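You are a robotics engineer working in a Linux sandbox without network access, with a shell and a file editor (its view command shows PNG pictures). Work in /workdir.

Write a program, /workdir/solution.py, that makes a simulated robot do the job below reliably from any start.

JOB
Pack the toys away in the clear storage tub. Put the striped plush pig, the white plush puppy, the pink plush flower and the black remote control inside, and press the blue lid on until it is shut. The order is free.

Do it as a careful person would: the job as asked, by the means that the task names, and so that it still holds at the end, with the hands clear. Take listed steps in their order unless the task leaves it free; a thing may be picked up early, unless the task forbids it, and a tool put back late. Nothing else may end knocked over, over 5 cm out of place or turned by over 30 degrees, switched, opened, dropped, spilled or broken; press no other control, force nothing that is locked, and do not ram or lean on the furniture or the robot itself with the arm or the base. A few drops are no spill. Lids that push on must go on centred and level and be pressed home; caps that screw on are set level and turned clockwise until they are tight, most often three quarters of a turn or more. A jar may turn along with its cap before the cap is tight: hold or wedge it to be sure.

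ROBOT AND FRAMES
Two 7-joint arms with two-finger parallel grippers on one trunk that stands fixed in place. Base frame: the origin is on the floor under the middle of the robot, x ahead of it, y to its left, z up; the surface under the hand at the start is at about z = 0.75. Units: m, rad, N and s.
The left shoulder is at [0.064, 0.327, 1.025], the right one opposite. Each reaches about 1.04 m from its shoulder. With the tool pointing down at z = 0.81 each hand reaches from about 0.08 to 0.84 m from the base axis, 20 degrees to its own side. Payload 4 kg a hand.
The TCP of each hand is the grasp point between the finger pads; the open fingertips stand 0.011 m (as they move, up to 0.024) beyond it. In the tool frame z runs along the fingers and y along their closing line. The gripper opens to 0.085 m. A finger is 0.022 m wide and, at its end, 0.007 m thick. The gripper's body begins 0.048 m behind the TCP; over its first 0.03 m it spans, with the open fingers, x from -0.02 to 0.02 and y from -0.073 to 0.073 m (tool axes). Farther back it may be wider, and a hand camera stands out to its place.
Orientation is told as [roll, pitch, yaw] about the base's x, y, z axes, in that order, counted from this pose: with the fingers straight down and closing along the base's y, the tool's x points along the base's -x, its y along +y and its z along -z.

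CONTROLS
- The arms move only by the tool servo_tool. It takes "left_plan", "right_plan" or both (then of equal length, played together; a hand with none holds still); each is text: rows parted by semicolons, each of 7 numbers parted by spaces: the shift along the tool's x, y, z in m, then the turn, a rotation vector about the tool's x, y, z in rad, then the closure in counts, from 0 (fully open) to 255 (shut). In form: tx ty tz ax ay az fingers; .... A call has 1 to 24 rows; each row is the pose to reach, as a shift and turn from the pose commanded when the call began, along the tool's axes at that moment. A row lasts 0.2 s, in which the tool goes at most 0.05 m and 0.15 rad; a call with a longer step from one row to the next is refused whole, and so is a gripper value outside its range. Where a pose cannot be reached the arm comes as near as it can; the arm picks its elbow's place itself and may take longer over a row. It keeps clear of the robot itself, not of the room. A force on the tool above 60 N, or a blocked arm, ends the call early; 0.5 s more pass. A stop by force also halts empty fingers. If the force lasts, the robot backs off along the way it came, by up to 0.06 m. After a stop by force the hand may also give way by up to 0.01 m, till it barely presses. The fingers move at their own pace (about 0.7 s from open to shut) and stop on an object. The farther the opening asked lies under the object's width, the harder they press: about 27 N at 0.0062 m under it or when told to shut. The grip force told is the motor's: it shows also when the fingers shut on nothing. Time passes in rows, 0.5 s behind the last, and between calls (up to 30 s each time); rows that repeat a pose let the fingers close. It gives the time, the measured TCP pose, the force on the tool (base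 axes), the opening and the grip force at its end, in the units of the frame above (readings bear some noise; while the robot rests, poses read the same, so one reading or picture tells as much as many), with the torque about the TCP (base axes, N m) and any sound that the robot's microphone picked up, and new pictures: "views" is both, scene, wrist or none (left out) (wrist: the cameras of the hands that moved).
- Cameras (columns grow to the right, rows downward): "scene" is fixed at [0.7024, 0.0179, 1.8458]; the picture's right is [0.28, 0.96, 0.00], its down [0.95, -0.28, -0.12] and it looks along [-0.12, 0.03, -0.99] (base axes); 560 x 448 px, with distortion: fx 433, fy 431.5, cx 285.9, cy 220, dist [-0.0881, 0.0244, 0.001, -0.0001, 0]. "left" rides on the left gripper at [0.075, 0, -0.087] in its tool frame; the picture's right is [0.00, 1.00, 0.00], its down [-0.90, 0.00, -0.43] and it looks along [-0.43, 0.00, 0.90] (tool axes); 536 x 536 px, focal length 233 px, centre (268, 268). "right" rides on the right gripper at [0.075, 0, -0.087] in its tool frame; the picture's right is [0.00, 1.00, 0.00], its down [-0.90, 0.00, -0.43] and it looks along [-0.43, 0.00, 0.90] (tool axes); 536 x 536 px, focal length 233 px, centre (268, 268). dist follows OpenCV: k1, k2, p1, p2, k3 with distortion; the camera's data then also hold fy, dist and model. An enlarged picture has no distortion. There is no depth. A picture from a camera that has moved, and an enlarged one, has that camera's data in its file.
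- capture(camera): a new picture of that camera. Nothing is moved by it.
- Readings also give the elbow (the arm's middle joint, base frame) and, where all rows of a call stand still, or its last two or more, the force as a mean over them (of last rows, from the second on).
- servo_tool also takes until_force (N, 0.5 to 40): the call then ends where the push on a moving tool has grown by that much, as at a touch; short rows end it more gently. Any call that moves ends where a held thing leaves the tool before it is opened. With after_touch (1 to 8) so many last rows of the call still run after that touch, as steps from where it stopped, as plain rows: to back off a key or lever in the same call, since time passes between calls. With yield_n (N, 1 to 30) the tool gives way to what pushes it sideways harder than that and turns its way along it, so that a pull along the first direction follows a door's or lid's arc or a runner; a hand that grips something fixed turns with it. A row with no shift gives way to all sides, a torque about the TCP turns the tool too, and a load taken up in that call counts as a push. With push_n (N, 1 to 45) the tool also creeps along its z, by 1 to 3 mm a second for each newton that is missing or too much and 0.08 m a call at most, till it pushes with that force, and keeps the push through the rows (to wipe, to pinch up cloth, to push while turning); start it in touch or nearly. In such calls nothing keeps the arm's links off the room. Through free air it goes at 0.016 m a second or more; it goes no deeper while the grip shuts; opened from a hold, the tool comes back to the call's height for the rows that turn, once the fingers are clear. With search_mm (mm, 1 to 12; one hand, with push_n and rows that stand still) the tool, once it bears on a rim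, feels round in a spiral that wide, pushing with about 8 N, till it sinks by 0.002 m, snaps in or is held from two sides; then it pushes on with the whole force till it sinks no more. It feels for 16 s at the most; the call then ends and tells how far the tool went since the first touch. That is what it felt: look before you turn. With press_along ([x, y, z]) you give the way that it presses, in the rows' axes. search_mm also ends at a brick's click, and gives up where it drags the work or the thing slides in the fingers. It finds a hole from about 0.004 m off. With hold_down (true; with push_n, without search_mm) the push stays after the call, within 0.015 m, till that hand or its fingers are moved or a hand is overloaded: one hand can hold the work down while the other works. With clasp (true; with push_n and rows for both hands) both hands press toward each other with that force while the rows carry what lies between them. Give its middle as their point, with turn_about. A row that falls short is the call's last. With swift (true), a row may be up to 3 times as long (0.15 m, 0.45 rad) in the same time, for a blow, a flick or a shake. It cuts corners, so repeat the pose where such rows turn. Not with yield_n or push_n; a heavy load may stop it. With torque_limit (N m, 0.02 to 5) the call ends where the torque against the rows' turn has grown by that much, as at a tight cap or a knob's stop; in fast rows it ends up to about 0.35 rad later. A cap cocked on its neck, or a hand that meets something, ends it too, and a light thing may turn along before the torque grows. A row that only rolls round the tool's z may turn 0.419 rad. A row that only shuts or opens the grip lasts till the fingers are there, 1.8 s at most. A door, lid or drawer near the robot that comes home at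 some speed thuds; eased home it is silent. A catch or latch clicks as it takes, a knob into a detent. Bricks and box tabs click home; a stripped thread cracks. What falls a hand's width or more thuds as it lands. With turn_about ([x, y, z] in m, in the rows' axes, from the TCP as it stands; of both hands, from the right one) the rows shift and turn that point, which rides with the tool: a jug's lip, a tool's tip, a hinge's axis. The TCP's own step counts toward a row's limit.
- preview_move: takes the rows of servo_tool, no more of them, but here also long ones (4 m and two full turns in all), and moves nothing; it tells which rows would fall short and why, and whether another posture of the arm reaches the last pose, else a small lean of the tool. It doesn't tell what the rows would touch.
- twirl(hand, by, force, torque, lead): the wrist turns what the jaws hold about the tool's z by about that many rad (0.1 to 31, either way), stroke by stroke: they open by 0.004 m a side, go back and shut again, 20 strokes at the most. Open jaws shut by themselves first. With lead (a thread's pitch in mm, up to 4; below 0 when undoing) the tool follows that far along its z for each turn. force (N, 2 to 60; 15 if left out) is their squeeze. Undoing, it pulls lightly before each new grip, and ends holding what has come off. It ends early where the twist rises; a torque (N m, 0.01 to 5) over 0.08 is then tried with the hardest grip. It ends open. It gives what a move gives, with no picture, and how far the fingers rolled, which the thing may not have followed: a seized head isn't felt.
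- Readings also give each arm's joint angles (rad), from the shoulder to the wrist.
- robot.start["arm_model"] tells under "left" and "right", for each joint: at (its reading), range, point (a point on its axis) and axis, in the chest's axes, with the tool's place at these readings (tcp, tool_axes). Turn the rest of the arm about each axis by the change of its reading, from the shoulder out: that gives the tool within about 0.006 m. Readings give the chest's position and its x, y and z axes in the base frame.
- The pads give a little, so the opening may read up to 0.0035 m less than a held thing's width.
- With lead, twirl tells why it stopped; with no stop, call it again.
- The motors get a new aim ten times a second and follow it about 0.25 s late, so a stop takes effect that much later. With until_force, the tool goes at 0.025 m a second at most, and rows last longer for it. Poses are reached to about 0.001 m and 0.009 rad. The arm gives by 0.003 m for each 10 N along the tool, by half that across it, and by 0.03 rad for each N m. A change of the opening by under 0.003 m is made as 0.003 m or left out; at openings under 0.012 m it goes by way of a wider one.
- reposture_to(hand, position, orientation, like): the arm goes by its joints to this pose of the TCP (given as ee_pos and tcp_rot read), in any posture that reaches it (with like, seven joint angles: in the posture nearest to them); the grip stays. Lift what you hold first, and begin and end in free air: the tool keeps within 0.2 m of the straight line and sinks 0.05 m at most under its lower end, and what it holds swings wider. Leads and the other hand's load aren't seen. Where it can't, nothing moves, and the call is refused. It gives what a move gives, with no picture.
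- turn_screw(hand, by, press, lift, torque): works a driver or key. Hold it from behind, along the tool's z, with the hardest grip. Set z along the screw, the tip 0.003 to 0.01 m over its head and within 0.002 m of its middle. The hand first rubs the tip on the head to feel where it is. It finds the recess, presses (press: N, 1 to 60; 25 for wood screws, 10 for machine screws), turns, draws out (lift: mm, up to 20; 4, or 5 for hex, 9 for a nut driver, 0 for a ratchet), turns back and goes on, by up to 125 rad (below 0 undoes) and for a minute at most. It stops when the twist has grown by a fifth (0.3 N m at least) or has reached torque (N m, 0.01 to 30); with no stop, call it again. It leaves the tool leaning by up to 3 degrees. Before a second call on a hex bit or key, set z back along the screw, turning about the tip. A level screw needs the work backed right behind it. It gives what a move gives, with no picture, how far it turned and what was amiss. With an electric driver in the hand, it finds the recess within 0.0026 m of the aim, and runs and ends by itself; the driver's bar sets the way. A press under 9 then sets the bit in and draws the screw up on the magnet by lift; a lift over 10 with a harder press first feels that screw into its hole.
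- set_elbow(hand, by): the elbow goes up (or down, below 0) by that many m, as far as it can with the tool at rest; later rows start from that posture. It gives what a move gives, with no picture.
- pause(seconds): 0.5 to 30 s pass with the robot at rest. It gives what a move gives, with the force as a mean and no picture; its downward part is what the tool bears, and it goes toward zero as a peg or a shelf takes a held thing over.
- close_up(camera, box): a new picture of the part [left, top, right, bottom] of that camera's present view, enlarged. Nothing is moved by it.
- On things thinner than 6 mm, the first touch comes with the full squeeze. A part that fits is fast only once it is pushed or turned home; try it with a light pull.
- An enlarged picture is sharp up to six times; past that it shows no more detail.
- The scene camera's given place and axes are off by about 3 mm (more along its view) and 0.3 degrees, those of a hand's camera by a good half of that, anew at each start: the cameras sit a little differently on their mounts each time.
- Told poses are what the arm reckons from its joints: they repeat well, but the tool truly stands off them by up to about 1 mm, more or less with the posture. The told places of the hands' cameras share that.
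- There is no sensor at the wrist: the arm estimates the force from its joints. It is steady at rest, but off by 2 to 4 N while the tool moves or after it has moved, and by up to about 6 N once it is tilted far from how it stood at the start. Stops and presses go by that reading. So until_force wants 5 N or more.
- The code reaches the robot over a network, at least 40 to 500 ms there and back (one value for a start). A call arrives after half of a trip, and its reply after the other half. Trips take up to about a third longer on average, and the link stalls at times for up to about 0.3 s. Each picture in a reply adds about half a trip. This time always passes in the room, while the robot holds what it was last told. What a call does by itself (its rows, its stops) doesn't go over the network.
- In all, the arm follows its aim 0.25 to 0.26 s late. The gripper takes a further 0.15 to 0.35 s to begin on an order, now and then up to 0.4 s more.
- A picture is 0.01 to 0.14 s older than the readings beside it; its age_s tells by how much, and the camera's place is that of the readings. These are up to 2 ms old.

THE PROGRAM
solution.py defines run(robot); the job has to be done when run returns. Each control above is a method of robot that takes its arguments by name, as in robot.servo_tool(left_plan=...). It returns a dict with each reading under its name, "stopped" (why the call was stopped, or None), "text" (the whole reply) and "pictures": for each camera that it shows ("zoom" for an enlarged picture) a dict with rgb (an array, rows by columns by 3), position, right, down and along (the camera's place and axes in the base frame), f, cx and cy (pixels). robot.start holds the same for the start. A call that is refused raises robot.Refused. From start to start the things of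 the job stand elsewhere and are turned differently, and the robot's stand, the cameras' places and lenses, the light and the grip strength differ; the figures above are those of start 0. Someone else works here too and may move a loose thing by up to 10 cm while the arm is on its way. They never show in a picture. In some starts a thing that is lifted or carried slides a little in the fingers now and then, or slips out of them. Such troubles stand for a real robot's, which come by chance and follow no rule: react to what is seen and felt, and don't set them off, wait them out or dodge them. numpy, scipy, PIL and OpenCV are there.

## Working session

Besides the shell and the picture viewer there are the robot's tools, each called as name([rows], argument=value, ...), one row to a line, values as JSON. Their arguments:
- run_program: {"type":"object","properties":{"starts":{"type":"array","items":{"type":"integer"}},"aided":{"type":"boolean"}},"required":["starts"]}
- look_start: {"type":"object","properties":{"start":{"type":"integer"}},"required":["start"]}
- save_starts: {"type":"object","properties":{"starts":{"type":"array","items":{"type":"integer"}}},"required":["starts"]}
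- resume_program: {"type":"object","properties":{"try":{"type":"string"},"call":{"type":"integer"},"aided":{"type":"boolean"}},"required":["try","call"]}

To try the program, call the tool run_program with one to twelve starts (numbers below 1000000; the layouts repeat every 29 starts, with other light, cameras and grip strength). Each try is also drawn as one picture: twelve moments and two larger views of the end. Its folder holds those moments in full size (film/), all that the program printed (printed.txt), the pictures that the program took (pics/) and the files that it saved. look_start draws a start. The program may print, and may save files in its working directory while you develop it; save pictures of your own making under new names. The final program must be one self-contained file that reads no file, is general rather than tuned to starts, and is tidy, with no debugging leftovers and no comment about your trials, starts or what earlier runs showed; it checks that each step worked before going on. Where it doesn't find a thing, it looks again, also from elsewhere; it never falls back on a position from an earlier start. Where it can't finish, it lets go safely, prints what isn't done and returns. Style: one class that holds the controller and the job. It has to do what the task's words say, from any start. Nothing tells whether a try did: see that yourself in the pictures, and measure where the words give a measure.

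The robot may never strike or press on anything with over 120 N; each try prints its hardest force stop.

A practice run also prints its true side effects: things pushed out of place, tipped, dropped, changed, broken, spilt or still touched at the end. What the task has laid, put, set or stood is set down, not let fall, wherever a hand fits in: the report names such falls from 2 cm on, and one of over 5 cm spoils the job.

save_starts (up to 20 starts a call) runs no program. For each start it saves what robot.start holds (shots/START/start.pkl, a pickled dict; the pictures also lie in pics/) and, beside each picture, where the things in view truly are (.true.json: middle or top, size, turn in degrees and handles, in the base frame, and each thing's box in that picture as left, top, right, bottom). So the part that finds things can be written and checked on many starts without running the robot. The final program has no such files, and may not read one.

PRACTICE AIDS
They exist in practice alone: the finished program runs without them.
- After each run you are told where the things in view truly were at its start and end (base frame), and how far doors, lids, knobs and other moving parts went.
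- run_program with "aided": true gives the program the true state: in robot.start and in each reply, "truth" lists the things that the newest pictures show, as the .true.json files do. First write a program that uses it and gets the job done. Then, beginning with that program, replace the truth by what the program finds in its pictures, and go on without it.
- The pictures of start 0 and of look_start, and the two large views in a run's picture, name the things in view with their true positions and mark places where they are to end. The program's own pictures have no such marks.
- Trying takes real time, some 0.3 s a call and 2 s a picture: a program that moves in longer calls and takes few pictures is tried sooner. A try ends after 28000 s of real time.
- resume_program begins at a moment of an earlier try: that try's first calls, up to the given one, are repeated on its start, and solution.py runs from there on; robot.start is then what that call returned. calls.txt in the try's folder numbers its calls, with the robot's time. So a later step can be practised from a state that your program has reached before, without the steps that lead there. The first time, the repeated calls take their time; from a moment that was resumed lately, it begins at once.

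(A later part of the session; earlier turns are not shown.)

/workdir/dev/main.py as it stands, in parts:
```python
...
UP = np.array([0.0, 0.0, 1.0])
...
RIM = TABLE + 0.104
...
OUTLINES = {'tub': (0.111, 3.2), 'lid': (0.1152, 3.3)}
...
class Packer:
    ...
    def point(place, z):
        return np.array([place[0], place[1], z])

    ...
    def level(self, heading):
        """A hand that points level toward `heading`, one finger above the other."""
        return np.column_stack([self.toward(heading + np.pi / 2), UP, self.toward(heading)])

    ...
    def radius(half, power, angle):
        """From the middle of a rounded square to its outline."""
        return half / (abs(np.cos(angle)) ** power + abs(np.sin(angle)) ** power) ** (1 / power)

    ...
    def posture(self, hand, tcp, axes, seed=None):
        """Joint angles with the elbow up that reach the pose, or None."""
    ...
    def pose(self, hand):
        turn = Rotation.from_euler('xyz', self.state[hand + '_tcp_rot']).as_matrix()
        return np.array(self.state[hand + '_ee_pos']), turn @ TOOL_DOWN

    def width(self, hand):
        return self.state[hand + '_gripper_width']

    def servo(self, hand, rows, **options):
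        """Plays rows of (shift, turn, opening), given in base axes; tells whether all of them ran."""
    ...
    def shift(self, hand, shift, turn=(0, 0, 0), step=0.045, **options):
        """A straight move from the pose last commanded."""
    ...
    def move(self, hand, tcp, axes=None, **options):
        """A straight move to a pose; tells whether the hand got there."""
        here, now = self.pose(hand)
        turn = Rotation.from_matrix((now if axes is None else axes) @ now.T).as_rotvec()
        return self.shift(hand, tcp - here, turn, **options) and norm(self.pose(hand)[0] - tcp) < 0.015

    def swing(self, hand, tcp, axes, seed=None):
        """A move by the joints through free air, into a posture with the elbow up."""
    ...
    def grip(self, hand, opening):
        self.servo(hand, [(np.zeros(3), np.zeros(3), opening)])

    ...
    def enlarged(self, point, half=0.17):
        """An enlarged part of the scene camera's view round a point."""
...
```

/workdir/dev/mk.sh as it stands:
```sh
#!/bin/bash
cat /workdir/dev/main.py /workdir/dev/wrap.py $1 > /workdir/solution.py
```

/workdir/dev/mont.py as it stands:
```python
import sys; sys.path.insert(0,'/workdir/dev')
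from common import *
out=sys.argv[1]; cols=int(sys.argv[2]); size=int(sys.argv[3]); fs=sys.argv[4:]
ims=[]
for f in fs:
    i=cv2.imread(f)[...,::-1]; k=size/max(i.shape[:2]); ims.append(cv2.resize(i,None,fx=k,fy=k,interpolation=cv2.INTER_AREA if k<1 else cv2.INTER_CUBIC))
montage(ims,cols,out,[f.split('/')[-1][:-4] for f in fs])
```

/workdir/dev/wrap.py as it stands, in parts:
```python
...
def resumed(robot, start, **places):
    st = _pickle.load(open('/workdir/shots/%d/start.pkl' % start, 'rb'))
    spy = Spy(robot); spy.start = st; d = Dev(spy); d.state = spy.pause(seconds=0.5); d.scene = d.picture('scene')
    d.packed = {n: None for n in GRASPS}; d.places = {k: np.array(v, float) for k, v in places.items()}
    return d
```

resume_program(try="runs/026_start0", call=66, aided=true)

```text
start 0: the program ran to its end; ended at 270 s after 59 calls; force stops 1, the hardest at 60 N; side effects: none; picture: runs/027_start0/film.png
truly, at the start (base frame, m): remote control middle [0.563, 0.327, 0.761], turned -70.0 degrees; storage tub top [0.82, 0.31, 0.753], turned -90.0 degrees; striped plush pig middle [0.5, -0.104, 0.776]; storage tub middle [0.82, 0.31, 0.802], turned -90.0 degrees; plush puppy middle [0.84, 0.081, 0.768]; plush flower middle [0.692, -0.049, 0.768]; drive stick middle [0.582, 0.287, 0.787], turned to -0.0 degrees (shut 0.0, open 25.0); light button middle [0.533, 0.354, 0.764], slid to -0.0 (shut 0.0, open 0.003); artificial plant middle [0.683, 0.084, 0.781], turned -129.0 degrees
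truly, at the end (base frame, m): remote control middle [0.818, 0.264, 0.764], turned -3.0 degrees; striped plush pig middle [0.792, 0.259, 0.802]; storage tub middle [0.821, 0.31, 0.802], turned -90.0 degrees; plush puppy middle [0.84, 0.318, 0.799]; plush flower middle [0.818, 0.337, 0.77]; tub lid middle [0.822, 0.313, 0.854], turned -87.0 degrees; drive stick middle [0.862, 0.265, 0.79], turned to -0.0 degrees (shut 0.0, open 25.0); front wheels middle [0.95, 0.496, 0.781], turned to 6.0 degrees (shut 0.0, open 360.0); artificial plant middle [0.683, 0.084, 0.781], turned -129.0 degrees; battery cover middle [0.95, 0.544, 0.794], turned -90.0 degrees; radio car middle [0.95, 0.548, 0.773], turned -90.0 degrees; rear wheels middle [0.95, 0.599, 0.788], turned to 0.0 degrees (shut 0.0, open 360.0); clear pencil case lid middle [1.044, -0.015, 0.776], turned to -0.0 degrees (shut 0.0, open 115.0)
truly, parts that move: drive stick turns from 0 (shut) to 25 (open) degrees: -0 at the start, -0.3 to -0 on the way, -0 at the end; light button slides from 0 (shut) to 3 (open) mm: -0 at the start, -0 to -0 on the way, -0 at the end; front wheels turns from 0 (shut) to 360 (open) degrees: 6 at the start, 6 to 6 on the way, 6 at the end; rear wheels turns from 0 (shut) to 360 (open) degrees: 0 at the start, 0 to 0 on the way, 0 at the end; clear pencil case lid turns from 0 (shut) to 115 (open) degrees: -0 at the start, -0 to -0 on the way, -0 at the end; blue pencil case lid turns from 0 (shut) to 115 (open) degrees: -0 at the start, -0 to -0 on the way, -0 at the end; pink box lid turns from 0 (shut) to 115 (open) degrees: -0 at the start, -0 to -0 on the way, -0 at the end
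w 0.0108 F [4.7, 1.3, 4.0]  
[40] 230s servo r [0.6891, 0.2295, 0.8556] w 0.0112 F [5.4, 1.1, 5.2]  
    ~ lid [0.797, 0.299, 0.859] -> [0.793, 0.297, 0.859] yaw -87.0 tilt 1 top None
[41] 232s servo r [0.689, 0.2297, 0.8565] w 0.0308 F [5.9, -0.6, -0.4]  
[42] 234s servo r [0.6543, 0.2061, 0.8524] w 0.0308 F [5.6, -0.2, 1.0]  
[43] 235s servo r [0.6542, 0.2062, 0.8523] w 0.0 F [5.7, -0.2, 0.9]  
[44] close_up {'camera': 'scene', 'box': [350, 214, 491, 356]}
    trace lid 0.69 [0.7995 0.2998 0.0532] err mm [6.5 2.8] 0.0 deg z 0.858 tilt 2
[45] 239s servo r [0.693, 0.2309, 0.8518] w 0.0 F [4.5, -0.5, 0.0]  
    ~ lid [0.793, 0.297, 0.859] -> [0.819, 0.313, 0.856] yaw -87.0 tilt 0 top None
[46] 240s servo r [0.6675, 0.2147, 0.8518] w 0.0 F [5.9, 0.5, -1.0]  
[47] 241s servo r [0.6657, 0.2136, 0.9704] w 0.0 F [4.7, 1.0, -0.9]  
[48] close_up {'camera': 'scene', 'box': [350, 214, 491, 356]}
    trace lid 0.76 [0.8255 0.3148 0.0545] err mm [5.5 1.8] 0.1 deg z 0.856 tilt 0
[49] 251s repos r [0.2001, -0.6508, 1.0993] w 0.0 F [2.3, 0.8, -1.1] [-1.2, 0.1, -0.1, 1.6, 0.0, 1.5, -0.0] 
== press_lid []
[50] 255s repos l [0.8022, 0.307, 0.9862] w 0.0612 F [-1.1, -0.8, -0.7] [0.0, 0.9, -0.0, 0.6, 0.0, 1.3, -0.0] 
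[51] 257s servo l [0.8022, 0.3074, 0.986] w 0.0 F [-0.4, -0.3, -0.7]  
[52] 258s servo l [0.8108, 0.3076, 0.9107] w 0.0 F [-0.1, 0.3, 0.2]  
[53] 262s servo l [0.8108, 0.307, 0.8846] w 0.0 F [-1.3, -0.4, 1.4]  ["stopped in row 18 (left hand): the force on the tool changed by as much as was asked; the commanded pose now lies on the row's line, as far "]
[54] 264s servo l [0.8129, 0.3069, 0.883] w 0.0 F [-1.0, -0.5, 1.3]  ['heard: snap', 'stops so far: 1, the hardest at 60 N', 'stopped in row 6 (left hand): the force on the tool passed its limit at 60 N (the readings are from after the stop); the commanded pose is n']
[55] 265s servo l [0.8124, 0.3066, 0.9014] w 0.0 F [-0.1, 0.8, -1.1]  ['stops so far: 1, the hardest at 60 N']
[56] 268s servo l [0.813, 0.3066, 0.883] w 0.0 F [-1.5, 0.3, 1.4]  ['stops so far: 1, the hardest at 60 N', "stopped in row 13 (left hand): the force on the tool changed by as much as was asked; the commanded pose now lies on the row's line, as far "]
[57] 269s servo l [0.8123, 0.3068, 0.9216] w 0.0 F [0.0, -0.4, -1.3]  ['stops so far: 1, the hardest at 60 N']
   -> True
[58] 270s servo l [0.8017, 0.3074, 0.971] w 0.0 F [-0.3, -0.4, 0.1]  ['stops so far: 1, the hardest at 60 N']
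[59] close_up {'camera': 'scene', 'box': [350, 214, 491, 356]}
```

```bash
cd /workdir; cut -c1-170 runs/027_start0/printed.txt | head -100; python dev/mont.py v/a.png 3 520 $(ls runs/027_start0/pics/*zoom.png)
```

```text
[1] pause {'seconds': 0.5}
[2] capture {'camera': 'scene'}
== drag_lid []
[3] 160s servo r [0.4002, -0.3, 1.1003] w 0.0852 F [0.8, -1.6, -0.4]  
    goal ([0.808, -0.305, 0.0], [0.408, -0.389, -0.401]) [2.44 1.66 0.09] [0.72 1.26 0.09]
[4] 164s repos r [0.7714, -0.3207, 0.9439] w 0.0852 F [-1.3, 0.0, 0.9] [-0.0, 0.9, -0.0, 0.7, -0.0, 1.3, 0.4] 
[5] capture {'camera': 'right'}
    cand lid 0.60[ 0.8   -0.311  0.   ] 0.11[ 0.802 -0.255  1.466] err mm [ 0. -1.] 0.0 deg z 0.755 tilt 0
    trace lid 0.70 [ 0.7997 -0.3106  0.0034] err mm [-0.3 -0.6] 0.2 deg z 0.755 tilt 0
    trace lid 0.62 [ 0.7996 -0.3096  1.5651] err mm [-0.4  0.4] -0.3 deg z 0.755 tilt 0
    goal ([0.8, -0.311, 0.003], [0.408, -0.389, -0.401]) [2.55 1.66 0.09] [0.72 1.26 0.09]
[6] 166s servo r [0.7947, -0.312, 0.7885] w 0.0852 F [1.4, -1.5, 0.2]  
[7] 168s servo r [0.795, -0.3123, 0.772] w 0.0852 F [2.7, -1.1, 1.6]  ["stopped in row 9 (right hand): the force on the tool changed by as much as was asked; the commande
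[8] 170s servo r [0.7954, -0.3123, 0.772] w 0.0855 F [-4.7, -0.9, 18.9]  
[9] 175s servo r [0.4045, -0.3844, 0.7709] w 0.0872 F [3.7, 2.6, 24.0]  
    ~ lid [0.8, -0.31, 0.755] -> [0.443, -0.344, 0.755] yaw -54.0 tilt 0 top None
[10] 176s servo r [0.4012, -0.3862, 0.8] w 0.0852 F [0.8, 0.5, -0.8]  ['stopped in row 1 (right hand): the held thing left the tool; the commanded pose is now the measure
    goal ([0.408, -0.389, -0.401], None) [0.72 1.26 0.09] [0.72 1.26 0.09]
[11] 178s servo r [0.3877, -0.3865, 0.9703] w 0.0852 F [1.6, -1.9, -1.0]  
[12] 179s repos r [0.3882, -0.3862, 0.9425] w 0.0852 F [-0.3, -1.1, 0.8] [-0.1, 0.1, 0.1, 2.1, -0.0, 0.8, 0.0] 
[13] capture {'camera': 'right'}
    cand lid 0.61[ 0.44  -0.345  0.628] 0.13[ 0.474 -0.323  0.628] err mm [ 0.  -0.5] -1.0 deg z 0.755 tilt 0
    trace lid 0.72 [ 0.4395 -0.345   0.6396] err mm [-0.5 -0. ] -0.4 deg z 0.755 tilt 0
    goal ([0.439, -0.345, 0.64], [0.408, -0.381, 0.64]) [0.9  1.16 0.53] [0.72 1.26 0.09]
[14] 180s servo r [0.3861, -0.3857, 0.9705] w 0.0852 F [1.0, -0.4, -0.7]  
[15] 184s repos r [0.4262, -0.3597, 0.9434] w 0.0852 F [0.4, -0.4, 0.5] [-0.2, 0.2, -0.1, 2.0, -0.1, 0.9, 1.0] 
[16] capture {'camera': 'right'}
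    cand lid 0.60[ 0.437 -0.345  0.628] 0.14[ 0.467 -0.321  0.733] err mm [-2.5 -0. ] -1.0 deg z 0.755 tilt 0
    trace lid 0.66 [ 0.4385 -0.3451  0.625 ] err mm [-1.5 -0.1] -1.2 deg z 0.755 tilt 0
    trace lid 0.62 [ 0.4385 -0.3454  0.6243] err mm [-1.5 -0.4] -1.2 deg z 0.755 tilt 0
    goal ([0.438, -0.345, 0.625], [0.408, -0.382, 0.625]) [0.91 1.15 0.53] [0.72 1.26 0.09]
[17] 186s servo r [0.4351, -0.3495, 0.7867] w 0.0852 F [1.9, -0.7, 1.4]  
[18] 188s servo r [0.4355, -0.3497, 0.7724] w 0.0852 F [0.6, -0.7, 1.9]  ["stopped in row 8 (right hand): the force on the tool changed by as much as was asked; the comma
[19] 190s servo r [0.4357, -0.3497, 0.7722] w 0.0855 F [-3.1, -0.4, 19.8]  
[20] 191s servo r [0.4073, -0.386, 0.772] w 0.0861 F [4.9, 0.7, 19.8]  
    ~ lid [0.443, -0.344, 0.755] -> [0.413, -0.382, 0.755] yaw -52.0 tilt 0 top None
[21] 192s servo r [0.4047, -0.3863, 0.8032] w 0.0852 F [1.9, -0.2, -1.7]  
    ~ lid [0.413, -0.382, 0.755] -> [0.409, -0.381, 0.755] yaw -52.0 tilt 0 top None
    goal ([0.408, -0.382, 0.625], None) [0.91 1.15 0.53] [0.72 1.26 0.09]
[22] 194s servo r [0.3958, -0.3967, 0.9699] w 0.0852 F [1.3, -0.8, -1.6]  
[23] 198s repos r [0.3887, -0.3789, 0.9434] w 0.0852 F [0.8, -0.8, 0.6] [-0.2, 0.1, -0.1, 2.1, 0.0, 0.8, 0.0] 
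[24] capture {'camera': 'right'}
    cand lid 0.53[ 0.408 -0.382  0.628] err mm [-1.  -0.6] -2.0 deg z 0.755 tilt 0
    trace lid 0.65 [ 0.4084 -0.3813  0.6554] err mm [-0.6 -0.3] -0.4 deg z 0.755 tilt 0
    goal ([0.408, -0.381, 0.655], None) [0.89 1.18 0.53] [0.72 1.26 0.09]
== take_lid []
[25] 207s repos r [0.3375, -0.5517, 0.9752] w 0.0852 F [6.5, 0.6, 0.6] [-1.3, 1.0, -0.1, 1.5, 2.4, -1.9, 1.1] 
[26] 209s servo r [0.3383, -0.5516, 0.7551] w 0.0404 F [5.5, -0.1, -0.6]  
[27] 212s servo r [0.361, -0.4968, 0.7565] w 0.0404 F [3.8, -0.7, -1.5]  
[28] 214s servo r [0.3608, -0.4968, 0.7568] w 0.0104 F [4.5, -1.6, -0.3]  
[29] 215s servo r [0.3607, -0.4966, 0.786] w 0.0104 F [4.5, 0.1, -3.3]  
    ~ lid [0.409, -0.381, 0.755] -> [0.409, -0.381, 0.781] yaw -52.0 tilt 2 top None
   -> 0.5290092756316958
== lay_lid [np.float64(0.5290092756316958)]
[30] 216s servo r [0.3895, -0.3966, 0.9067] w 0.0104 F [4.9, -0.4, -3.9]  
    ~ lid [0.409, -0.381, 0.781] -> [0.438, -0.281, 0.902] yaw -52.0 tilt 2 top None
[31] 219s servo r [0.5507, -0.2495, 0.92] w 0.0104 F [3.2, -1.0, -2.7]  
    ~ lid [0.438, -0.281, 0.902] -> [0.628, -0.151, 0.916] yaw -68.0 tilt 2 top None
[32] 222s servo r [0.5553, 0.1528, 0.9211] w 0.0108 F [5.4, -0.8, -0.1]  
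    ~ lid [0.628, -0.151, 0.916] -> [0.661, 0.216, 0.912] yaw -89.0 tilt 5 top None
[33] close_up {'camera': 'scene', 'box': [350, 214, 491, 356]}
    trace tub 0.63 [0.8269 0.3126 0.0288] err mm [6.9 2.6] 1.7 deg
[34] 225s servo r [0.6831, 0.2291, 0.9037] w 0.0108 F [5.0, -1.6, -0.5]  
    ~ lid [0.661, 0.216, 0.912] -> [0.789, 0.292, 0.894] yaw -89.0 tilt 5 top None
[35] 227s servo r [0.6848, 0.2275, 0.8692] w 0.0108 F [4.0, -1.1, 0.5]  
    ~ lid [0.789, 0.292, 0.894] -> [0.791, 0.291, 0.863] yaw -89.0 tilt 3 top None
[36] close_up {'camera': 'scene', 'box': [350, 214, 491, 356]}
    trace lid 0.61 [ 0.7952  0.2907 -0.0028] err mm [ 4.2 -0.3] -1.2 deg z 0.863 tilt 3
[37] 228s servo r [0.6926, 0.2319, 0.8585] w 0.0104 F [4.1, -1.8, 3.7]  
    ~ lid [0.791, 0.291, 0.863] -> [0.797, 0.299, 0.859] yaw -88.0 tilt 0 top None
[38] close_up {'camera': 'scene', 'box': [350, 214, 491, 356]}
    trace lid 0.70 [0.803  0.3012 0.0376] err mm [6.  2.2] 0.2 deg z 0.859 tilt 0
[39] 229s servo r [0.6894, 0.2302, 0.8585] w 0.0108 F [4.7, 1.3, 4.0]  
[40] 230s servo r [0.6891, 0.2295, 0.8556] w 0.0112 F [5.4, 1.1, 5.2]  
    ~ lid [0.797, 0.299, 0.859] -> [0.793, 0.297, 0.859] yaw -87.0 tilt 1 top None
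[41] 232s servo r [0.689, 0.2297, 0.8565] w 0.0308 F [5.9, -0.6, -0.4]  
[42] 234s servo r [0.6543, 0.2061, 0.8524] w 0.0308 F [5.6, -0.2, 1.0]  
[43] 235s servo r [0.6542, 0.2062, 0.8523] w 0.0 F [5.7, -0.2, 0.9]  
[44] close_up {'camera': 'scene', 'box': [350, 214, 491, 356]}
    trace lid 0.69 [0.7995 0.2998 0.0532] err mm [6.5 2.8] 0.0 deg z 0.858 tilt 2
[45] 239s servo r [0.693, 0.2309, 0.8518] w 0.0 F [4.5, -0.5, 0.0]  
    ~ lid [0.793, 0.297, 0.859] -> [0.819, 0.313, 0.856] yaw -87.0 tilt 0 top None
[46] 240s servo r [0.6675, 0.2147, 0.8518] w 0.0 F [5.9, 0.5, -1.0]  
[47] 241s servo r [0.6657, 0.2136, 0.9704] w 0.0 F [4.7, 1.0, -0.9]  
[48] close_up {'camera': 'scene', 'box': [350, 214, 491, 356]}
    trace lid 0.76 [0.8255 0.3148 0.0545] err mm [5.5 1.8] 0.1 deg z 0.856 tilt 0
[49] 251s repos r [0.2001, -0.6508, 1.0993] w 0.0 F [2.3, 0.8, -1.1] [-1.2, 0.1, -0.1, 1.6, 0.0, 1.5, -0.0] 
== press_lid []
[50] 255s repos l [0.8022, 0.307, 0.9862] w 0.0612 F [-1.1, -0.8, -0.7] [0.0, 0.9, -0.0, 0.6, 0.0, 1.3, -0.0] 
[51] 257s servo l [0.8022, 0.3074, 0.986] w 0.0 F [-0.4, -0.3, -0.7]  
[52] 258s servo l [0.8108, 0.3076, 0.9107] w 0.0 F [-0.1, 0.3, 0.2]  
[53] 262s servo l [0.8108, 0.307, 0.8846] w 0.0 F [-1.3, -0.4, 1.4]  ["stopped in row 18 (left hand): the force on the tool changed by as much as was asked; the commanded
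[54] 264s servo l [0.8129, 0.3069, 0.883] w 0.0 F [-1.0, -0.5, 1.3]  ['heard: snap', 'stops so far: 1, the hardest at 60 N', 'stopped in row 6 (left hand): the force on t
[55] 265s servo l [0.8124, 0.3066, 0.9014] w 0.0 F [-0.1, 0.8, -1.1]  ['stops so far: 1, the hardest at 60 N']
[56] 268s servo l [0.813, 0.3066, 0.883] w 0.0 F [-1.5, 0.3, 1.4]  ['stops so far: 1, the hardest at 60 N', "stopped in row 13 (left hand): the force on the tool changed 
[57] 269s servo l [0.8123, 0.3068, 0.9216] w 0.0 F [0.0, -0.4, -1.3]  ['stops so far: 1, the hardest at 60 N']
   -> True
[58] 270s servo l [0.8017, 0.3074, 0.971] w 0.0 F [-0.3, -0.4, 0.1]  ['stops so far: 1, the hardest at 60 N']
[59] close_up {'camera': 'scene', 'box': [350, 214, 491, 356]}
```

View /workdir/v/a.png

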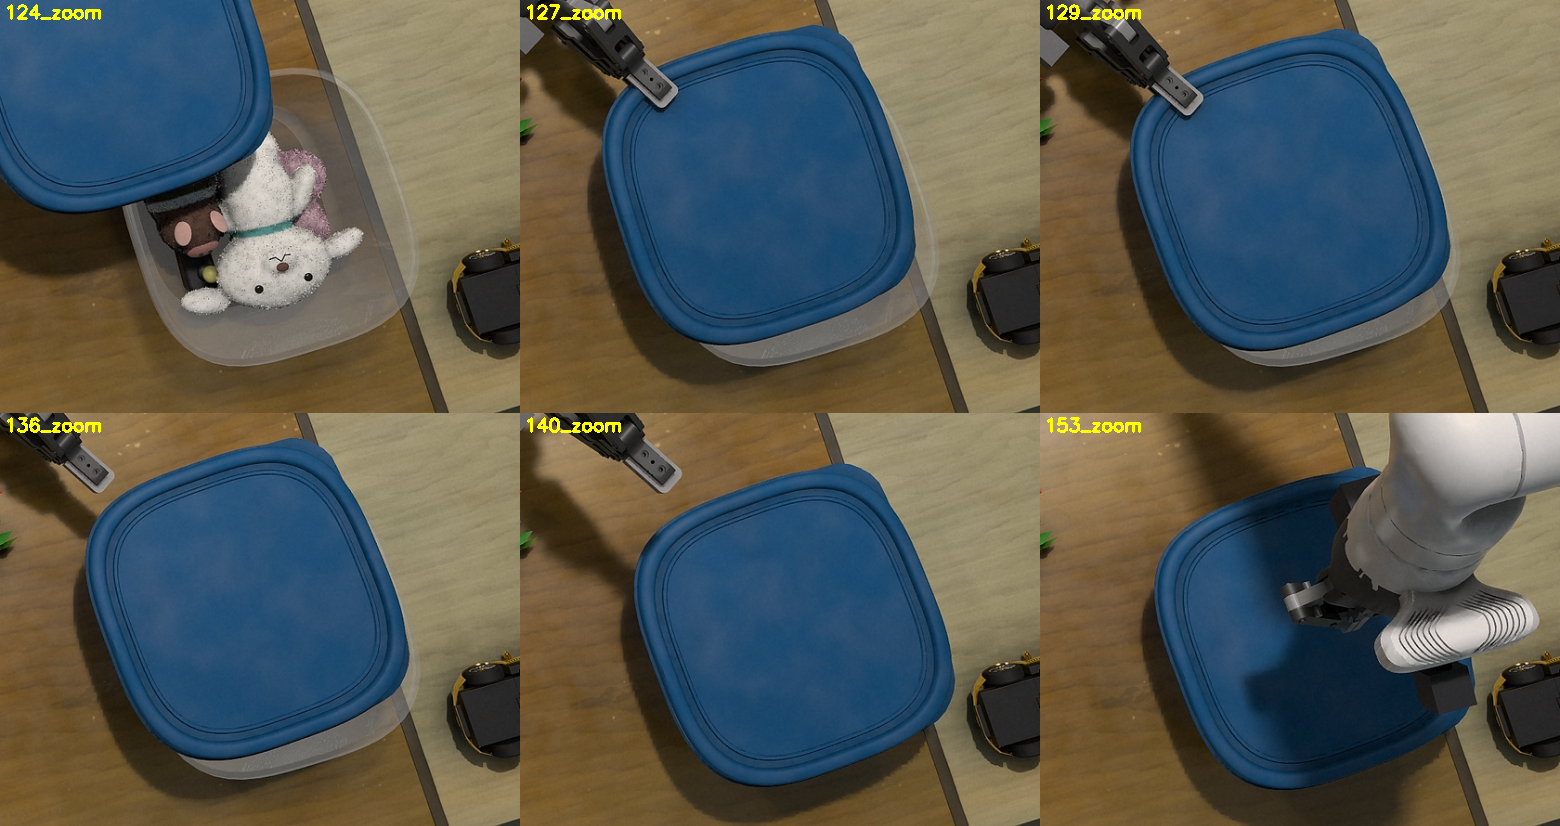

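```bash
cd /workdir; grep -H "heard" runs/*/printed.txt | cut -c1-160; tail -12 runs/027_start0/calls.txt; cat > dev/r1.py <<'E'
def run(robot):
    d=resumed(robot,0,tub=[0.8178,0.3068,0.0062],plant=[0.676,0.083,2.443]); d.opening['left']=0
    for k in range(14):
        d.servo('left',[(-0.0015*UP,np.zeros(3),0)]*4); t=[t for t in d.state.get('truth',[]) if t['name']=='tub lid']; print(t, [k for k in d.state if not k.startswith(('left','right'))])
        if 'snap' in d.state['text'] or d.state['left_contact_force'][2]>48: break
    d.shift('left',0.04*UP)
    d.enlarged(d.point(d.places['tub'],RIM))
E
dev/mk.sh dev/r1.py
```

```text
runs/027_start0/printed.txt:[54] 264s servo l [0.8129, 0.3069, 0.883] w 0.0 F [-1.0, -0.5, 1.3]  ['heard: snap', 'stops so far: 1, the hardest at 60 N', 'stoppe
114 241.4 s close_up
115 251.2 s reposture_to
116 255.1 s reposture_to
117 256.7 s servo_tool
118 257.8 s servo_tool
119 262.0 s servo_tool
120 263.7 s servo_tool
121 264.7 s servo_tool
122 268.0 s servo_tool
123 268.9 s servo_tool
124 269.9 s servo_tool
125 270.0 s close_up
```

resume_program(try="runs/027_start0", call=119, aided=true)

```text
start 0: the program ran to its end; ended at 284 s after 18 calls; force stops 0; side effects: none; picture: runs/028_start0/film.png
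truly, at the start (base frame, m): remote control middle [0.563, 0.327, 0.761], turned -70.0 degrees; storage tub top [0.82, 0.31, 0.753], turned -90.0 degrees; striped plush pig middle [0.5, -0.104, 0.776]; storage tub middle [0.82, 0.31, 0.802], turned -90.0 degrees; plush puppy middle [0.84, 0.081, 0.768]; plush flower middle [0.692, -0.049, 0.768]; drive stick middle [0.582, 0.287, 0.787], turned to -0.0 degrees (shut 0.0, open 25.0); light button middle [0.533, 0.354, 0.764], slid to -0.0 (shut 0.0, open 0.003); artificial plant middle [0.683, 0.084, 0.781], turned -129.0 degrees
truly, at the end (base frame, m): tub lid middle [0.82, 0.312, 0.854], turned -88.0 degrees; front wheels middle [0.95, 0.496, 0.781], turned to 6.0 degrees (shut 0.0, open 360.0); artificial plant middle [0.683, 0.084, 0.781], turned -129.0 degrees; battery cover middle [0.95, 0.544, 0.794], turned -90.0 degrees; radio car middle [0.95, 0.548, 0.773], turned -90.0 degrees; rear wheels middle [0.95, 0.599, 0.788], turned to 0.0 degrees (shut 0.0, open 360.0); clear pencil case lid middle [1.044, -0.015, 0.776], turned to -0.0 degrees (shut 0.0, open 115.0); clear pencil case middle [1.046, -0.015, 0.76], turned -91.0 degrees; screwdriver middle [1.048, -0.037, 0.76], turned -90.0 degrees
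truly, parts that move: drive stick turns from 0 (shut) to 25 (open) degrees: -0 at the start, -0.2 to -0 on the way, -0.1 at the end; light button slides from 0 (shut) to 3 (open) mm: -0 at the start, -0 to -0 on the way, -0 at the end; pink box lid turns from 0 (shut) to 115 (open) degrees: -0 at the start, -0 to -0 on the way, -0 at the end; blue pencil case lid turns from 0 (shut) to 115 (open) degrees: -0 at the start, -0 to -0 on the way, -0 at the end; clear pencil case lid turns from 0 (shut) to 115 (open) degrees: -0 at the start, -0 to -0 on the way, -0 at the end; front wheels turns from 0 (shut) to 360 (open) degrees: 6 at the start, 6 to 6 on the way, 6 at the end; rear wheels turns from 0 (shut) to 360 (open) degrees: 0 at the start, 0 to 0 on the way, 0 at the end
t position', 'chest axes', 'truth', 'pictures']
[9] 273s servo l [0.8104, 0.307, 0.8832] w 0.0 F [-3.4, 0.7, 10.7]  
[{'name': 'tub lid', 'centre': [0.82, 0.312, 0.854], 'size': [0.233, 0.233, 0.011], 'yaw': -88.0, 'tilt': 0, 'foot_top_z': [0.849, 0.86]}] ['stopped', 'text', 'time', 'chest position', 'chest axes', 'truth', 'pictures']
[10] 274s servo l [0.8105, 0.307, 0.8832] w 0.0 F [-4.5, 0.8, 12.7]  
[{'name': 'tub lid', 'centre': [0.82, 0.312, 0.854], 'size': [0.233, 0.233, 0.011], 'yaw': -88.0, 'tilt': 0, 'foot_top_z': [0.849, 0.86]}] ['stopped', 'text', 'time', 'chest position', 'chest axes', 'truth', 'pictures']
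[11] 276s servo l [0.8106, 0.307, 0.8832] w 0.0 F [-4.8, 0.7, 13.6]  
[{'name': 'tub lid', 'centre': [0.82, 0.312, 0.854], 'size': [0.233, 0.233, 0.011], 'yaw': -88.0, 'tilt': 0, 'foot_top_z': [0.849, 0.86]}] ['stopped', 'text', 'time', 'chest position', 'chest axes', 'truth', 'pictures']
[12] 277s servo l [0.8107, 0.307, 0.8832] w 0.0 F [-5.9, 0.9, 15.9]  
[{'name': 'tub lid', 'centre': [0.82, 0.312, 0.854], 'size': [0.233, 0.233, 0.011], 'yaw': -88.0, 'tilt': 0, 'foot_top_z': [0.849, 0.86]}] ['stopped', 'text', 'time', 'chest position', 'chest axes', 'truth', 'pictures']
[13] 279s servo l [0.8109, 0.3071, 0.8831] w 0.0 F [-6.5, 0.8, 17.0]  
[{'name': 'tub lid', 'centre': [0.82, 0.312, 0.854], 'size': [0.233, 0.233, 0.011], 'yaw': -88.0, 'tilt': 0, 'foot_top_z': [0.849, 0.86]}] ['stopped', 'text', 'time', 'chest position', 'chest axes', 'truth', 'pictures']
[14] 280s servo l [0.811, 0.307, 0.883] w 0.0 F [-5.5, 0.7, 18.4]  
[{'name': 'tub lid', 'centre': [0.82, 0.312, 0.854], 'size': [0.233, 0.233, 0.011], 'yaw': -88.0, 'tilt': 0, 'foot_top_z': [0.849, 0.86]}] ['stopped', 'text', 'time', 'chest position', 'chest axes', 'truth', 'pictures']
[15] 282s servo l [0.8111, 0.307, 0.883] w 0.0 F [-6.1, 1.0, 19.4]  
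[{'name': 'tub lid', 'centre': [0.82, 0.312, 0.854], 'size': [0.233, 0.233, 0.011], 'yaw': -88.0, 'tilt': 0, 'foot_top_z': [0.849, 0.86]}] ['stopped', 'text', 'time', 'chest position', 'chest axes', 'truth', 'pictures']
[16] 283s servo l [0.8113, 0.3069, 0.883] w 0.0 F [-7.2, 1.2, 21.3]  
[{'name': 'tub lid', 'centre': [0.821, 0.312, 0.854], 'size': [0.233, 0.233, 0.011], 'yaw': -88.0, 'tilt': 0, 'foot_top_z': [0.849, 0.86]}] ['stopped', 'text', 'time', 'chest position', 'chest axes', 'truth', 'pictures']
[17] 284s servo l [0.8091, 0.3071, 0.9017] w 0.0 F [0.1, -0.7, -1.5]  
[18] close_up {'camera': 'scene', 'box': [350, 214, 491, 356]}
```

```bash
cd /workdir; for r in 016 017 018 019; do echo "# $r"; tail -42 runs/${r}_start0/printed.txt | grep -v "^left to" | sed "s/'corners.*//; s/'name': //; s/'foot_top_z.*//; s/\['stopped', 'text.*//" | paste -sd' ' | sed 's/   */ /g; s/TRUE//g' | cut -c1-1800; done; cat > dev/r1.py <<'E'
def run(robot):
    d=resumed(robot,0,tub=[0.8178,0.3068,0.0062],plant=[0.676,0.083,2.443]); d.opening['left']=0
    ax=d.pose('left')[1]
    for f in (10,16,22,26,30,34,38,42,45):
        d.servo('left',[(0*UP,np.zeros(3),0)]*10,push_n=f,press_along=list(-ax[2])); t=d.robot.T['_lid']; print(f,t['centre'],t['yaw'])
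        if 'snap' in d.state['text']: break
    d.shift('left',0.04*UP)
    d.enlarged(d.point(d.places['tub'],RIM))
E
dev/mk.sh dev/r1.py
```

```text
# 016
right to [0.8148 0.1783 0.875 ] at [0.8157 0.179 0.8747] ang err 0.002 F [4.9, -0.9, -2.1] w 0.0112 t 56.6 []  {'storage tub', 'centre': [0.82, 0.31, 0.802], 'yaw': -90.0, 'tilt': 0,  {'tub lid', 'centre': [0.82, 0.311, 0.875], 'yaw': -90.0, 'tilt': 1, right to [0.8148 0.1783 0.867 ] at [0.8147 0.1782 0.8672] ang err 0.003 F [3.9, 0.9, -1.0] w 0.0112 t 58.3 []  {'storage tub', 'centre': [0.82, 0.31, 0.802], 'yaw': -90.0, 'tilt': 0,  {'tub lid', 'centre': [0.819, 0.311, 0.867], 'yaw': -90.0, 'tilt': 1, right to [0.8148 0.1783 0.872 ] at [0.8148 0.1781 0.8723] ang err 0.008 F [4.1, -0.3, -0.9] w 0.0204 t 59.9 []  {'storage tub', 'centre': [0.82, 0.31, 0.802], 'yaw': -90.0, 'tilt': 0,  {'tub lid', 'centre': [0.819, 0.311, 0.861], 'yaw': -90.0, 'tilt': 4, []  {'storage tub', 'centre': [0.82, 0.309, 0.802], 'yaw': -90.0, 'tilt': 0,  {'tub lid', 'centre': [0.818, 0.305, 0.854], 'yaw': -90.0, 'tilt': 0, [0.8153, 0.3109, 0.8929] [-0.8, -0.1, -0.6] [] [0.8151, 0.3107, 0.8917] [-0.5, -0.3, -0.5] [] [0.815, 0.3107, 0.8906] [-0.4, -0.3, -0.5] [] [0.8149, 0.3108, 0.8895] [0.2, -0.5, 0.1] [] [0.8148, 0.311, 0.8885] [-0.1, 0.2, 0.0] [] [0.8151, 0.3108, 0.8877] [-0.1, 0.1, -0.5] [] [0.8149, 0.3108, 0.8866] [-0.1, -0.9, -0.2] [] [0.8151, 0.3108, 0.8854] [0.3, -0.1, -0.3] [] [0.815, 0.311, 0.8844] [0.5, -0.6, 0.2] [] [0.8149, 0.3109, 0.8834] [0.6, 0.3, -0.4] [] [0.8149, 0.3108, 0.8822] [0.4, 1.1, -0.1] [] [0.8148, 0.3109, 0.8813] [-0.6, -0.1, -0.3] [] [0.8149, 0.3109, 0.8812] [0.0, 0.1, 0.9] [] [0.8149, 0.3109, 0.8812] [0.5, 0.1, 1.8] [] [0.8149, 0.3109, 0.8812] [-0.4, 0.1, 3.0] [] [0.8149, 0.3109, 0.8812] [-0.8, 0.1, 4.1] [] [0.815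, 0.3109, 0.8811] [-2.7, 0.3, 8.1] [] [0.8159, 0.3108, 0.8808] [-4.6, 0.5, 12.0] [] [0.816, 0.3108, 0.8807] [-5.3, 0.2, 15.8] [] [0.8168, 0.3106, 0.881] [-6.7
# 017
right to [0.7905 0.1326 0.8545] at [0.7915 0.1311 0.8545] ang err 0.006 F [3.9, 0.0, -1.4] w 0.0279 t 106.0 [] right to [0.8042 0.1702 0.8545] at [0.8033 0.171 0.8544] ang err 0.007 F [4.3, -1.3, -1.0] w 0.0279 t 108.7 [] right grip 255 w 0.0108 26.1 F [4.1, -1.5, -1.1] right to [0.8042 0.1702 0.8645] at [0.8039 0.1708 0.8644] ang err 0.008 F [5.4, 0.6, -3.1] w 0.0112 t 112.0 []  {'storage tub', 'centre': [0.823, 0.306, 0.807], 'yaw': -90.0, 'tilt': 3,  {'tub lid', 'centre': [0.82, 0.305, 0.859], 'yaw': -90.0, 'tilt': 3, right to [0.8042 0.1702 0.8845] at [0.8049 0.1701 0.8852] ang err 0.003 F [5.4, 0.4, -5.5] w 0.0108 t 114.3 []  {'storage tub', 'centre': [0.822, 0.298, 0.816], 'yaw': -89.0, 'tilt': 9,  {'tub lid', 'centre': [0.82, 0.303, 0.868], 'yaw': -89.0, 'tilt': 9, 
# 018
right to [0.7875 0.1326 0.854 ] at [0.788 0.1311 0.8548] ang err 0.007 F [3.9, -1.5, -2.4] w 0.0279 t 65.3 [] right to [0.8012 0.1702 0.854 ] at [0.8008 0.1704 0.8528] ang err 0.006 F [3.7, -0.7, -0.4] w 0.0279 t 67.8 [] right grip 255 w 0.0108 27.5 F [3.8, -1.2, -1.5] right to [0.8012 0.1702 0.869 ] at [0.8014 0.1705 0.8682] ang err 0.005 F [5.0, -0.1, -3.9] w 0.0108 t 71.0 []  {'storage tub', 'centre': [0.82, 0.309, 0.802], 'yaw': -90.0, 'tilt': 0,  {'tub lid', 'centre': [0.818, 0.305, 0.868], 'yaw': -90.0, 'tilt': 0, 
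# 019
repost left [ 0.17 0.09 0.09 1.75 -0.01 1.3 1.5 ] 2.0139744086757324e-06 [0.225, 0.086, 0.157, 1.758, -0.016, 1.297, 1.506] [0.3998, 0.2998, 1.05] 6.0 None repost right [-0.41 0. -0.01 1.68 0. 1.46 1.97] 4.879674058732923e-06 [-0.372, 0.003, 0.03, 1.682, -0.003, 1.457, 1.974] [0.3497, -0.4504, 1.1003] 8.5 None repost left [ 0.87 0.83 0.22 0.95 -0.16 1.37 1.15] 9.612317771595001e-06 [0.852, 0.831, 0.18, 0.949, -0.131, 1.374, 1.124] [0.4998, -0.1042, 0.9352] 11.5 None left grip 100 w 0.0501 0.5 F [0.8, 0.5, 0.0] left grip 150 w 0.0364 3.1 F [0.7, 0.4, 0.7] left grip 200 w 0.0212 12.9 F [0.1, -0.2, 1.7] left grip 255 w 0.016 24.8 F [0.9, -0.1, 1.7]  {'striped plush pig', 'centre': [0.5, -0.104, 0.871], left grip 0 w 0.0852 0.0 F [-0.9, -0.4, -1.1]  {'striped plush pig', 'centre': [0.501, -0.105, 0.776], repost left [ 0.6 0.85 0.14 0.97 -0.13 1.08 1.45] 6.62918529874956e-05 [0.588, 0.848, 0.124, 0.967, -0.115, 1.082, 1.442] [0.658, -0.0284, 0.9271] 35.1 None left grip 100 w 0.0508 4.7 F [0.4, 0.5, 5.4] left grip 150 w 0.0324 2.8 F [27.3, -0.5, 33.4] left grip 200 w 0.0216 15.8 F [0.2, 0.8, 7.9] left grip 255 w 0.0164 26.4 F [-1.2, 1.0, 8.9]  {'plush flower', 'centre': [0.7, -0.052, 0.844], left grip 0 w 0.0852 0.1 F [1.2, -0.8, 0.2]  {'plush flower', 'centre': [0.703, -0.057, 0.768], repost left [ 0.36 0.8 0.07 1.13 -0.08 0.81 -0.27] 2.640037626416557e-05 [0.356, 0.806, 0.077, 1.126, -0.082, 0.815, -0.272] [0.7408, 0.1027, 0.9197] 64.8 None left grip 100 w 0.0508 1.9 F [0.0, -0.2, 2.4] left grip 150 w 0.0341 4.8 F [-0.1, 2.6, 4.3] left grip 200 w 0.0212 10.4 F [0.6, 1.3, 4.1] left grip 255 w 0.0144 26.0 F [0.3, 2.3, 3.9]  {'plush puppy', 'centre': [0.844, 0.071, 0.843], left grip 0 w 0.0852 0.0 F [0.2, 0.8, 0.0]  {'plush puppy', 'centre': [0.846, 0.07, 0.768], 
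```

resume_program(try="runs/027_start0", call=119, aided=true)

```text
start 0: the program ran to its end; ended at 289 s after 13 calls; force stops 0; side effects: none; picture: runs/029_start0/film.png
truly, at the start (base frame, m): remote control middle [0.563, 0.327, 0.761], turned -70.0 degrees; storage tub top [0.82, 0.31, 0.753], turned -90.0 degrees; striped plush pig middle [0.5, -0.104, 0.776]; storage tub middle [0.82, 0.31, 0.802], turned -90.0 degrees; plush puppy middle [0.84, 0.081, 0.768]; plush flower middle [0.692, -0.049, 0.768]; drive stick middle [0.582, 0.287, 0.787], turned to -0.0 degrees (shut 0.0, open 25.0); light button middle [0.533, 0.354, 0.764], slid to -0.0 (shut 0.0, open 0.003); artificial plant middle [0.683, 0.084, 0.781], turned -129.0 degrees
truly, at the end (base frame, m): tub lid middle [0.842, 0.312, 0.854], turned -88.0 degrees; front wheels middle [0.95, 0.496, 0.781], turned to 6.0 degrees (shut 0.0, open 360.0); cover screw middle [0.95, 0.517, 0.79], turned -90.0 degrees; battery cover middle [0.95, 0.544, 0.794], turned -90.0 degrees; artificial plant middle [0.683, 0.084, 0.781], turned -129.0 degrees; radio car middle [0.95, 0.548, 0.773], turned -90.0 degrees; rear wheels middle [0.95, 0.599, 0.788], turned to 0.0 degrees (shut 0.0, open 360.0); clear pencil case lid middle [1.044, -0.015, 0.776], turned to -0.0 degrees (shut 0.0, open 115.0); clear pencil case middle [1.046, -0.015, 0.76], turned -91.0 degrees; screwdriver middle [1.048, -0.037, 0.76], turned -90.0 degrees
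truly, parts that move: drive stick turns from 0 (shut) to 25 (open) degrees: -0 at the start, -0 to -0 on the way, -0 at the end; light button slides from 0 (shut) to 3 (open) mm: -0 at the start, -0 to -0 on the way, -0 at the end; front wheels turns from 0 (shut) to 360 (open) degrees: 6 at the start, 6 to 6 on the way, 6 at the end; rear wheels turns from 0 (shut) to 360 (open) degrees: 0 at the start, 0 to 0 on the way, 0 at the end; clear pencil case lid turns from 0 (shut) to 115 (open) degrees: -0 at the start, -0 to -0 on the way, -0 at the end
[1] pause {'seconds': 0.5}
[2] capture {'camera': 'scene'}
[3] 265s servo l [0.8105, 0.3069, 0.8832] w 0.0 F [-3.0, 0.5, 10.3]  
10 [0.82, 0.312, 0.854] -88.0
[4] 268s servo l [0.8109, 0.3071, 0.883] w 0.0 F [-5.7, 0.6, 15.4]  
16 [0.82, 0.312, 0.854] -88.0
[5] 271s servo l [0.8118, 0.3068, 0.8829] w 0.0 F [-7.0, -0.2, 21.9]  
22 [0.821, 0.312, 0.854] -88.0
[6] 273s servo l [0.8124, 0.307, 0.8829] w 0.0 F [-8.8, -0.2, 25.9]  
26 [0.822, 0.312, 0.854] -88.0
[7] 276s servo l [0.8128, 0.307, 0.8829] w 0.0 F [-9.4, -0.4, 29.5]  
30 [0.822, 0.312, 0.854] -88.0
[8] 278s servo l [0.8136, 0.3069, 0.8828] w 0.0 F [-10.7, 0.6, 33.9]  
    ~ lid [0.819, 0.312, 0.854] -> [0.823, 0.312, 0.854] yaw -88.0 tilt 0 top None
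34 [0.823, 0.312, 0.854] -88.0
[9] 282s servo l [0.8148, 0.3069, 0.8829] w 0.0 F [-2.0, -0.2, 2.1]  ['stops so far: 1', 'stopped in row 10 (left hand): the arm was blocked; the commanded pose is now the measured one']
38 [0.824, 0.312, 0.854] -88.0
[10] 285s servo l [0.8217, 0.3068, 0.8831] w 0.0 F [-1.3, -1.1, 2.5]  ['stops so far: 2', 'stopped in row 10 (left hand): the arm was blocked; the commanded pose is now the measured one']
    ~ lid [0.823, 0.312, 0.854] -> [0.831, 0.312, 0.854] yaw -88.0 tilt 0 top None
42 [0.831, 0.312, 0.854] -88.0
[11] 288s servo l [0.8312, 0.3068, 0.8833] w 0.0 F [-1.2, -0.1, 3.1]  ['stops so far: 3', 'stopped in row 10 (left hand): the arm was blocked; the commanded pose is now the measured one']
    ~ lid [0.831, 0.312, 0.854] -> [0.842, 0.312, 0.854] yaw -88.0 tilt 0 top None
45 [0.842, 0.312, 0.854] -88.0
[12] 289s servo l [0.8313, 0.3073, 0.9191] w 0.0 F [0.7, 0.0, -2.3]  ['stops so far: 3']
[13] close_up {'camera': 'scene', 'box': [350, 214, 491, 356]}
```

```bash
cd /workdir; for r in 014 015 016 017 018; do echo "# $r"; ls runs/${r}_start0 | paste -sd' '; wc -l runs/${r}_start0/printed.txt runs/${r}_start0/calls.txt | paste -sd' '; done; grep -v TRUE runs/016_start0/printed.txt | tail -22 | cut -c1-150;  grep -v TRUE runs/015_start0/printed.txt | tail -12 | cut -c1-150; sed -n '44,200p' runs/017_start0/calls.txt | paste -sd' ' | sed 's/servo_tool/sv/g'; sed -n '44,200p' runs/018_start0/calls.txt | paste -sd' ' | sed 's/servo_tool/sv/g'
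```

```text
# 014
calls.txt film film.png pics printed.txt solution.py
  12 runs/014_start0/printed.txt  168 runs/014_start0/calls.txt  180 total
# 015
calls.txt film film.png pics printed.txt solution.py
  10 runs/015_start0/printed.txt   67 runs/015_start0/calls.txt   77 total
# 016
calls.txt film film.png pics printed.txt solution.py
  39 runs/016_start0/printed.txt   77 runs/016_start0/calls.txt  116 total
# 017
calls.txt film film.png pics printed.txt solution.py
  10 runs/017_start0/printed.txt   87 runs/017_start0/calls.txt   97 total
# 018
calls.txt film film.png pics printed.txt solution.py
   6 runs/018_start0/printed.txt   54 runs/018_start0/calls.txt   60 total
[0.8153, 0.3109, 0.8929] [-0.8, -0.1, -0.6] []
[0.8151, 0.3107, 0.8917] [-0.5, -0.3, -0.5] []
[0.815, 0.3107, 0.8906] [-0.4, -0.3, -0.5] []
[0.8149, 0.3108, 0.8895] [0.2, -0.5, 0.1] []
[0.8148, 0.311, 0.8885] [-0.1, 0.2, 0.0] []
[0.8151, 0.3108, 0.8877] [-0.1, 0.1, -0.5] []
[0.8149, 0.3108, 0.8866] [-0.1, -0.9, -0.2] []
[0.8151, 0.3108, 0.8854] [0.3, -0.1, -0.3] []
[0.815, 0.311, 0.8844] [0.5, -0.6, 0.2] []
[0.8149, 0.3109, 0.8834] [0.6, 0.3, -0.4] []
[0.8149, 0.3108, 0.8822] [0.4, 1.1, -0.1] []
[0.8148, 0.3109, 0.8813] [-0.6, -0.1, -0.3] []
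[0.8149, 0.3109, 0.8812] [0.0, 0.1, 0.9] []
[0.8149, 0.3109, 0.8812] [0.5, 0.1, 1.8] []
[0.8149, 0.3109, 0.8812] [-0.4, 0.1, 3.0] []
[0.8149, 0.3109, 0.8812] [-0.8, 0.1, 4.1] []
[0.815, 0.3109, 0.8811] [-2.7, 0.3, 8.1] []
[0.8159, 0.3108, 0.8808] [-4.6, 0.5, 12.0] []
[0.816, 0.3108, 0.8807] [-5.3, 0.2, 15.8] []
[0.8168, 0.3106, 0.881] [-6.7, 0.1, 20.2] []
[0.8169, 0.3106, 0.8809] [-6.5, 0.8, 23.8] []
[0.8174, 0.3105, 0.8807] [-8.6, 0.8, 27.7] []
left to [0.72 0.39 1.  ] at [0.7195 0.39   0.999 ] ang err 0.000 F [-0.6, 0.0, -1.1] w 0.0 t 79.0 []
right to [0.7596 0.1439 0.856 ] at [0.7599 0.1436 0.8567] ang err 0.007 F [2.5, 0.8, -2.5] w 0.0352 t 80.2 []
right to [0.7771 0.1798 0.856 ] at [0.7763 0.1806 0.8555] ang err 0.006 F [3.8, -1.7, -1.3] w 0.0352 t 82.7 []
right grip 255 w 0.0108 26.8 F [4.1, -1.7, -1.6]
right to [0.7771 0.1798 0.866 ] at [0.777  0.1803 0.8658] ang err 0.003 F [4.0, 1.2, -3.4] w 0.0108 t 85.9 []
right to [0.7771 0.1798 0.886 ] at [0.7771 0.1792 0.8861] ang err 0.005 F [5.8, 0.6, -5.8] w 0.0108 t 88.2 []
44 59.9 s sv 45 60.0 s capture 46 62.0 s sv 47 62.1 s capture 48 62.3 s capture 49 62.5 s close_up 50 63.9 s sv 51 69.1 s sv 52 70.0 s sv 53 72.0 s sv 54 73.2 s sv 55 74.4 s sv 56 75.7 s sv 57 76.9 s sv 58 78.2 s sv 59 79.4 s sv 60 80.7 s sv 61 81.9 s sv 62 83.2 s sv 63 84.4 s sv 64 85.6 s sv 65 86.9 s sv 66 88.1 s sv 67 89.4 s sv 68 90.6 s sv 69 91.9 s sv 70 93.1 s sv 71 94.4 s sv 72 95.6 s sv 73 96.8 s sv 74 98.1 s sv 75 98.2 s capture 76 98.5 s capture 77 98.7 s close_up 78 99.9 s pause 79 101.5 s sv 80 103.7 s sv 81 106.0 s sv 82 108.7 s sv 83 110.3 s sv 84 112.0 s sv 85 112.2 s capture 86 114.3 s sv 87 114.5 s capture
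44 59.9 s sv 45 60.0 s capture 46 62.0 s sv 47 62.1 s capture 48 63.3 s pause 49 63.5 s capture 50 65.3 s sv 51 67.8 s sv 52 69.4 s sv 53 71.0 s sv 54 71.2 s capture
```

```bash
cd /workdir; cat >> dev/wrap.py <<'E'
def pulltest(d, heading, far=True):
    spy = d.robot; spy.capture(camera='scene'); t = spy.T['_lid']; c = np.array(t['centre']); ax = d.level(heading); a = ax[:, 2]
    g = c - (d.radius(*OUTLINES['lid'], heading - np.radians(t['yaw'])) + 0.0238 - 0.0045) * a
    if far: d.swing('right', g - 0.05 * a + 0.1 * UP, ax, d.posture('right', g, ax, (0.8, 1.2, -0.5, 1.0, 0.6, -1.2, 1.9)))
    d.opening['right'] = 0.028; d.move('right', g - 0.025 * a, ax); d.move('right', g, ax, step=0.006); d.grip('right', 0)
    d.shift('right', 0.015 * UP, step=0.005); out = spy.capture(camera='right'); w = d.width('right')
    T = {t['name']: t for t in out['truth'] if 'centre' in t}; l, b = T.get('tub lid', {}), T.get('storage tub', {})
    print('PULL', 'w', w, 'lid', l.get('centre'), l.get('tilt'), 'tub', b.get('centre'), b.get('tilt'), 'LATCHED' if b.get('tilt', 0) > 1 else 'NOT LATCHED')
    d.shift('right', -0.015 * UP, step=0.005); d.grip('right', 0.028); d.shift('right', -0.025 * a)
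    return b.get('tilt', 0) > 1
E
cat > dev/r1.py <<'E'
def run(robot):
    d=resumed(robot,0,tub=[0.8178,0.3068,0.0062],plant=[0.676,0.083,2.443]); d.opening['left']=0
    ax=d.pose('left')[1]
    for k,fs in enumerate(((),(8,),(8,13),(10,18),(10,18,24),(10,18,24,30))):
        if k>1: d.shift('left',-0.045*UP,step=0.003,until_force=5)
        for f in fs: d.servo('left',[(0*UP,np.zeros(3),0)]*8,push_n=f,press_along=list(-ax[2]))
        d.shift('left',0.03*UP); print('FORCE',fs)
        if pulltest(d,0.3,k==0): break
        if k==0: d.shift('left',-0.045*UP,step=0.003,until_force=5)
E
dev/mk.sh dev/r1.py
```

```text
(no output)
```

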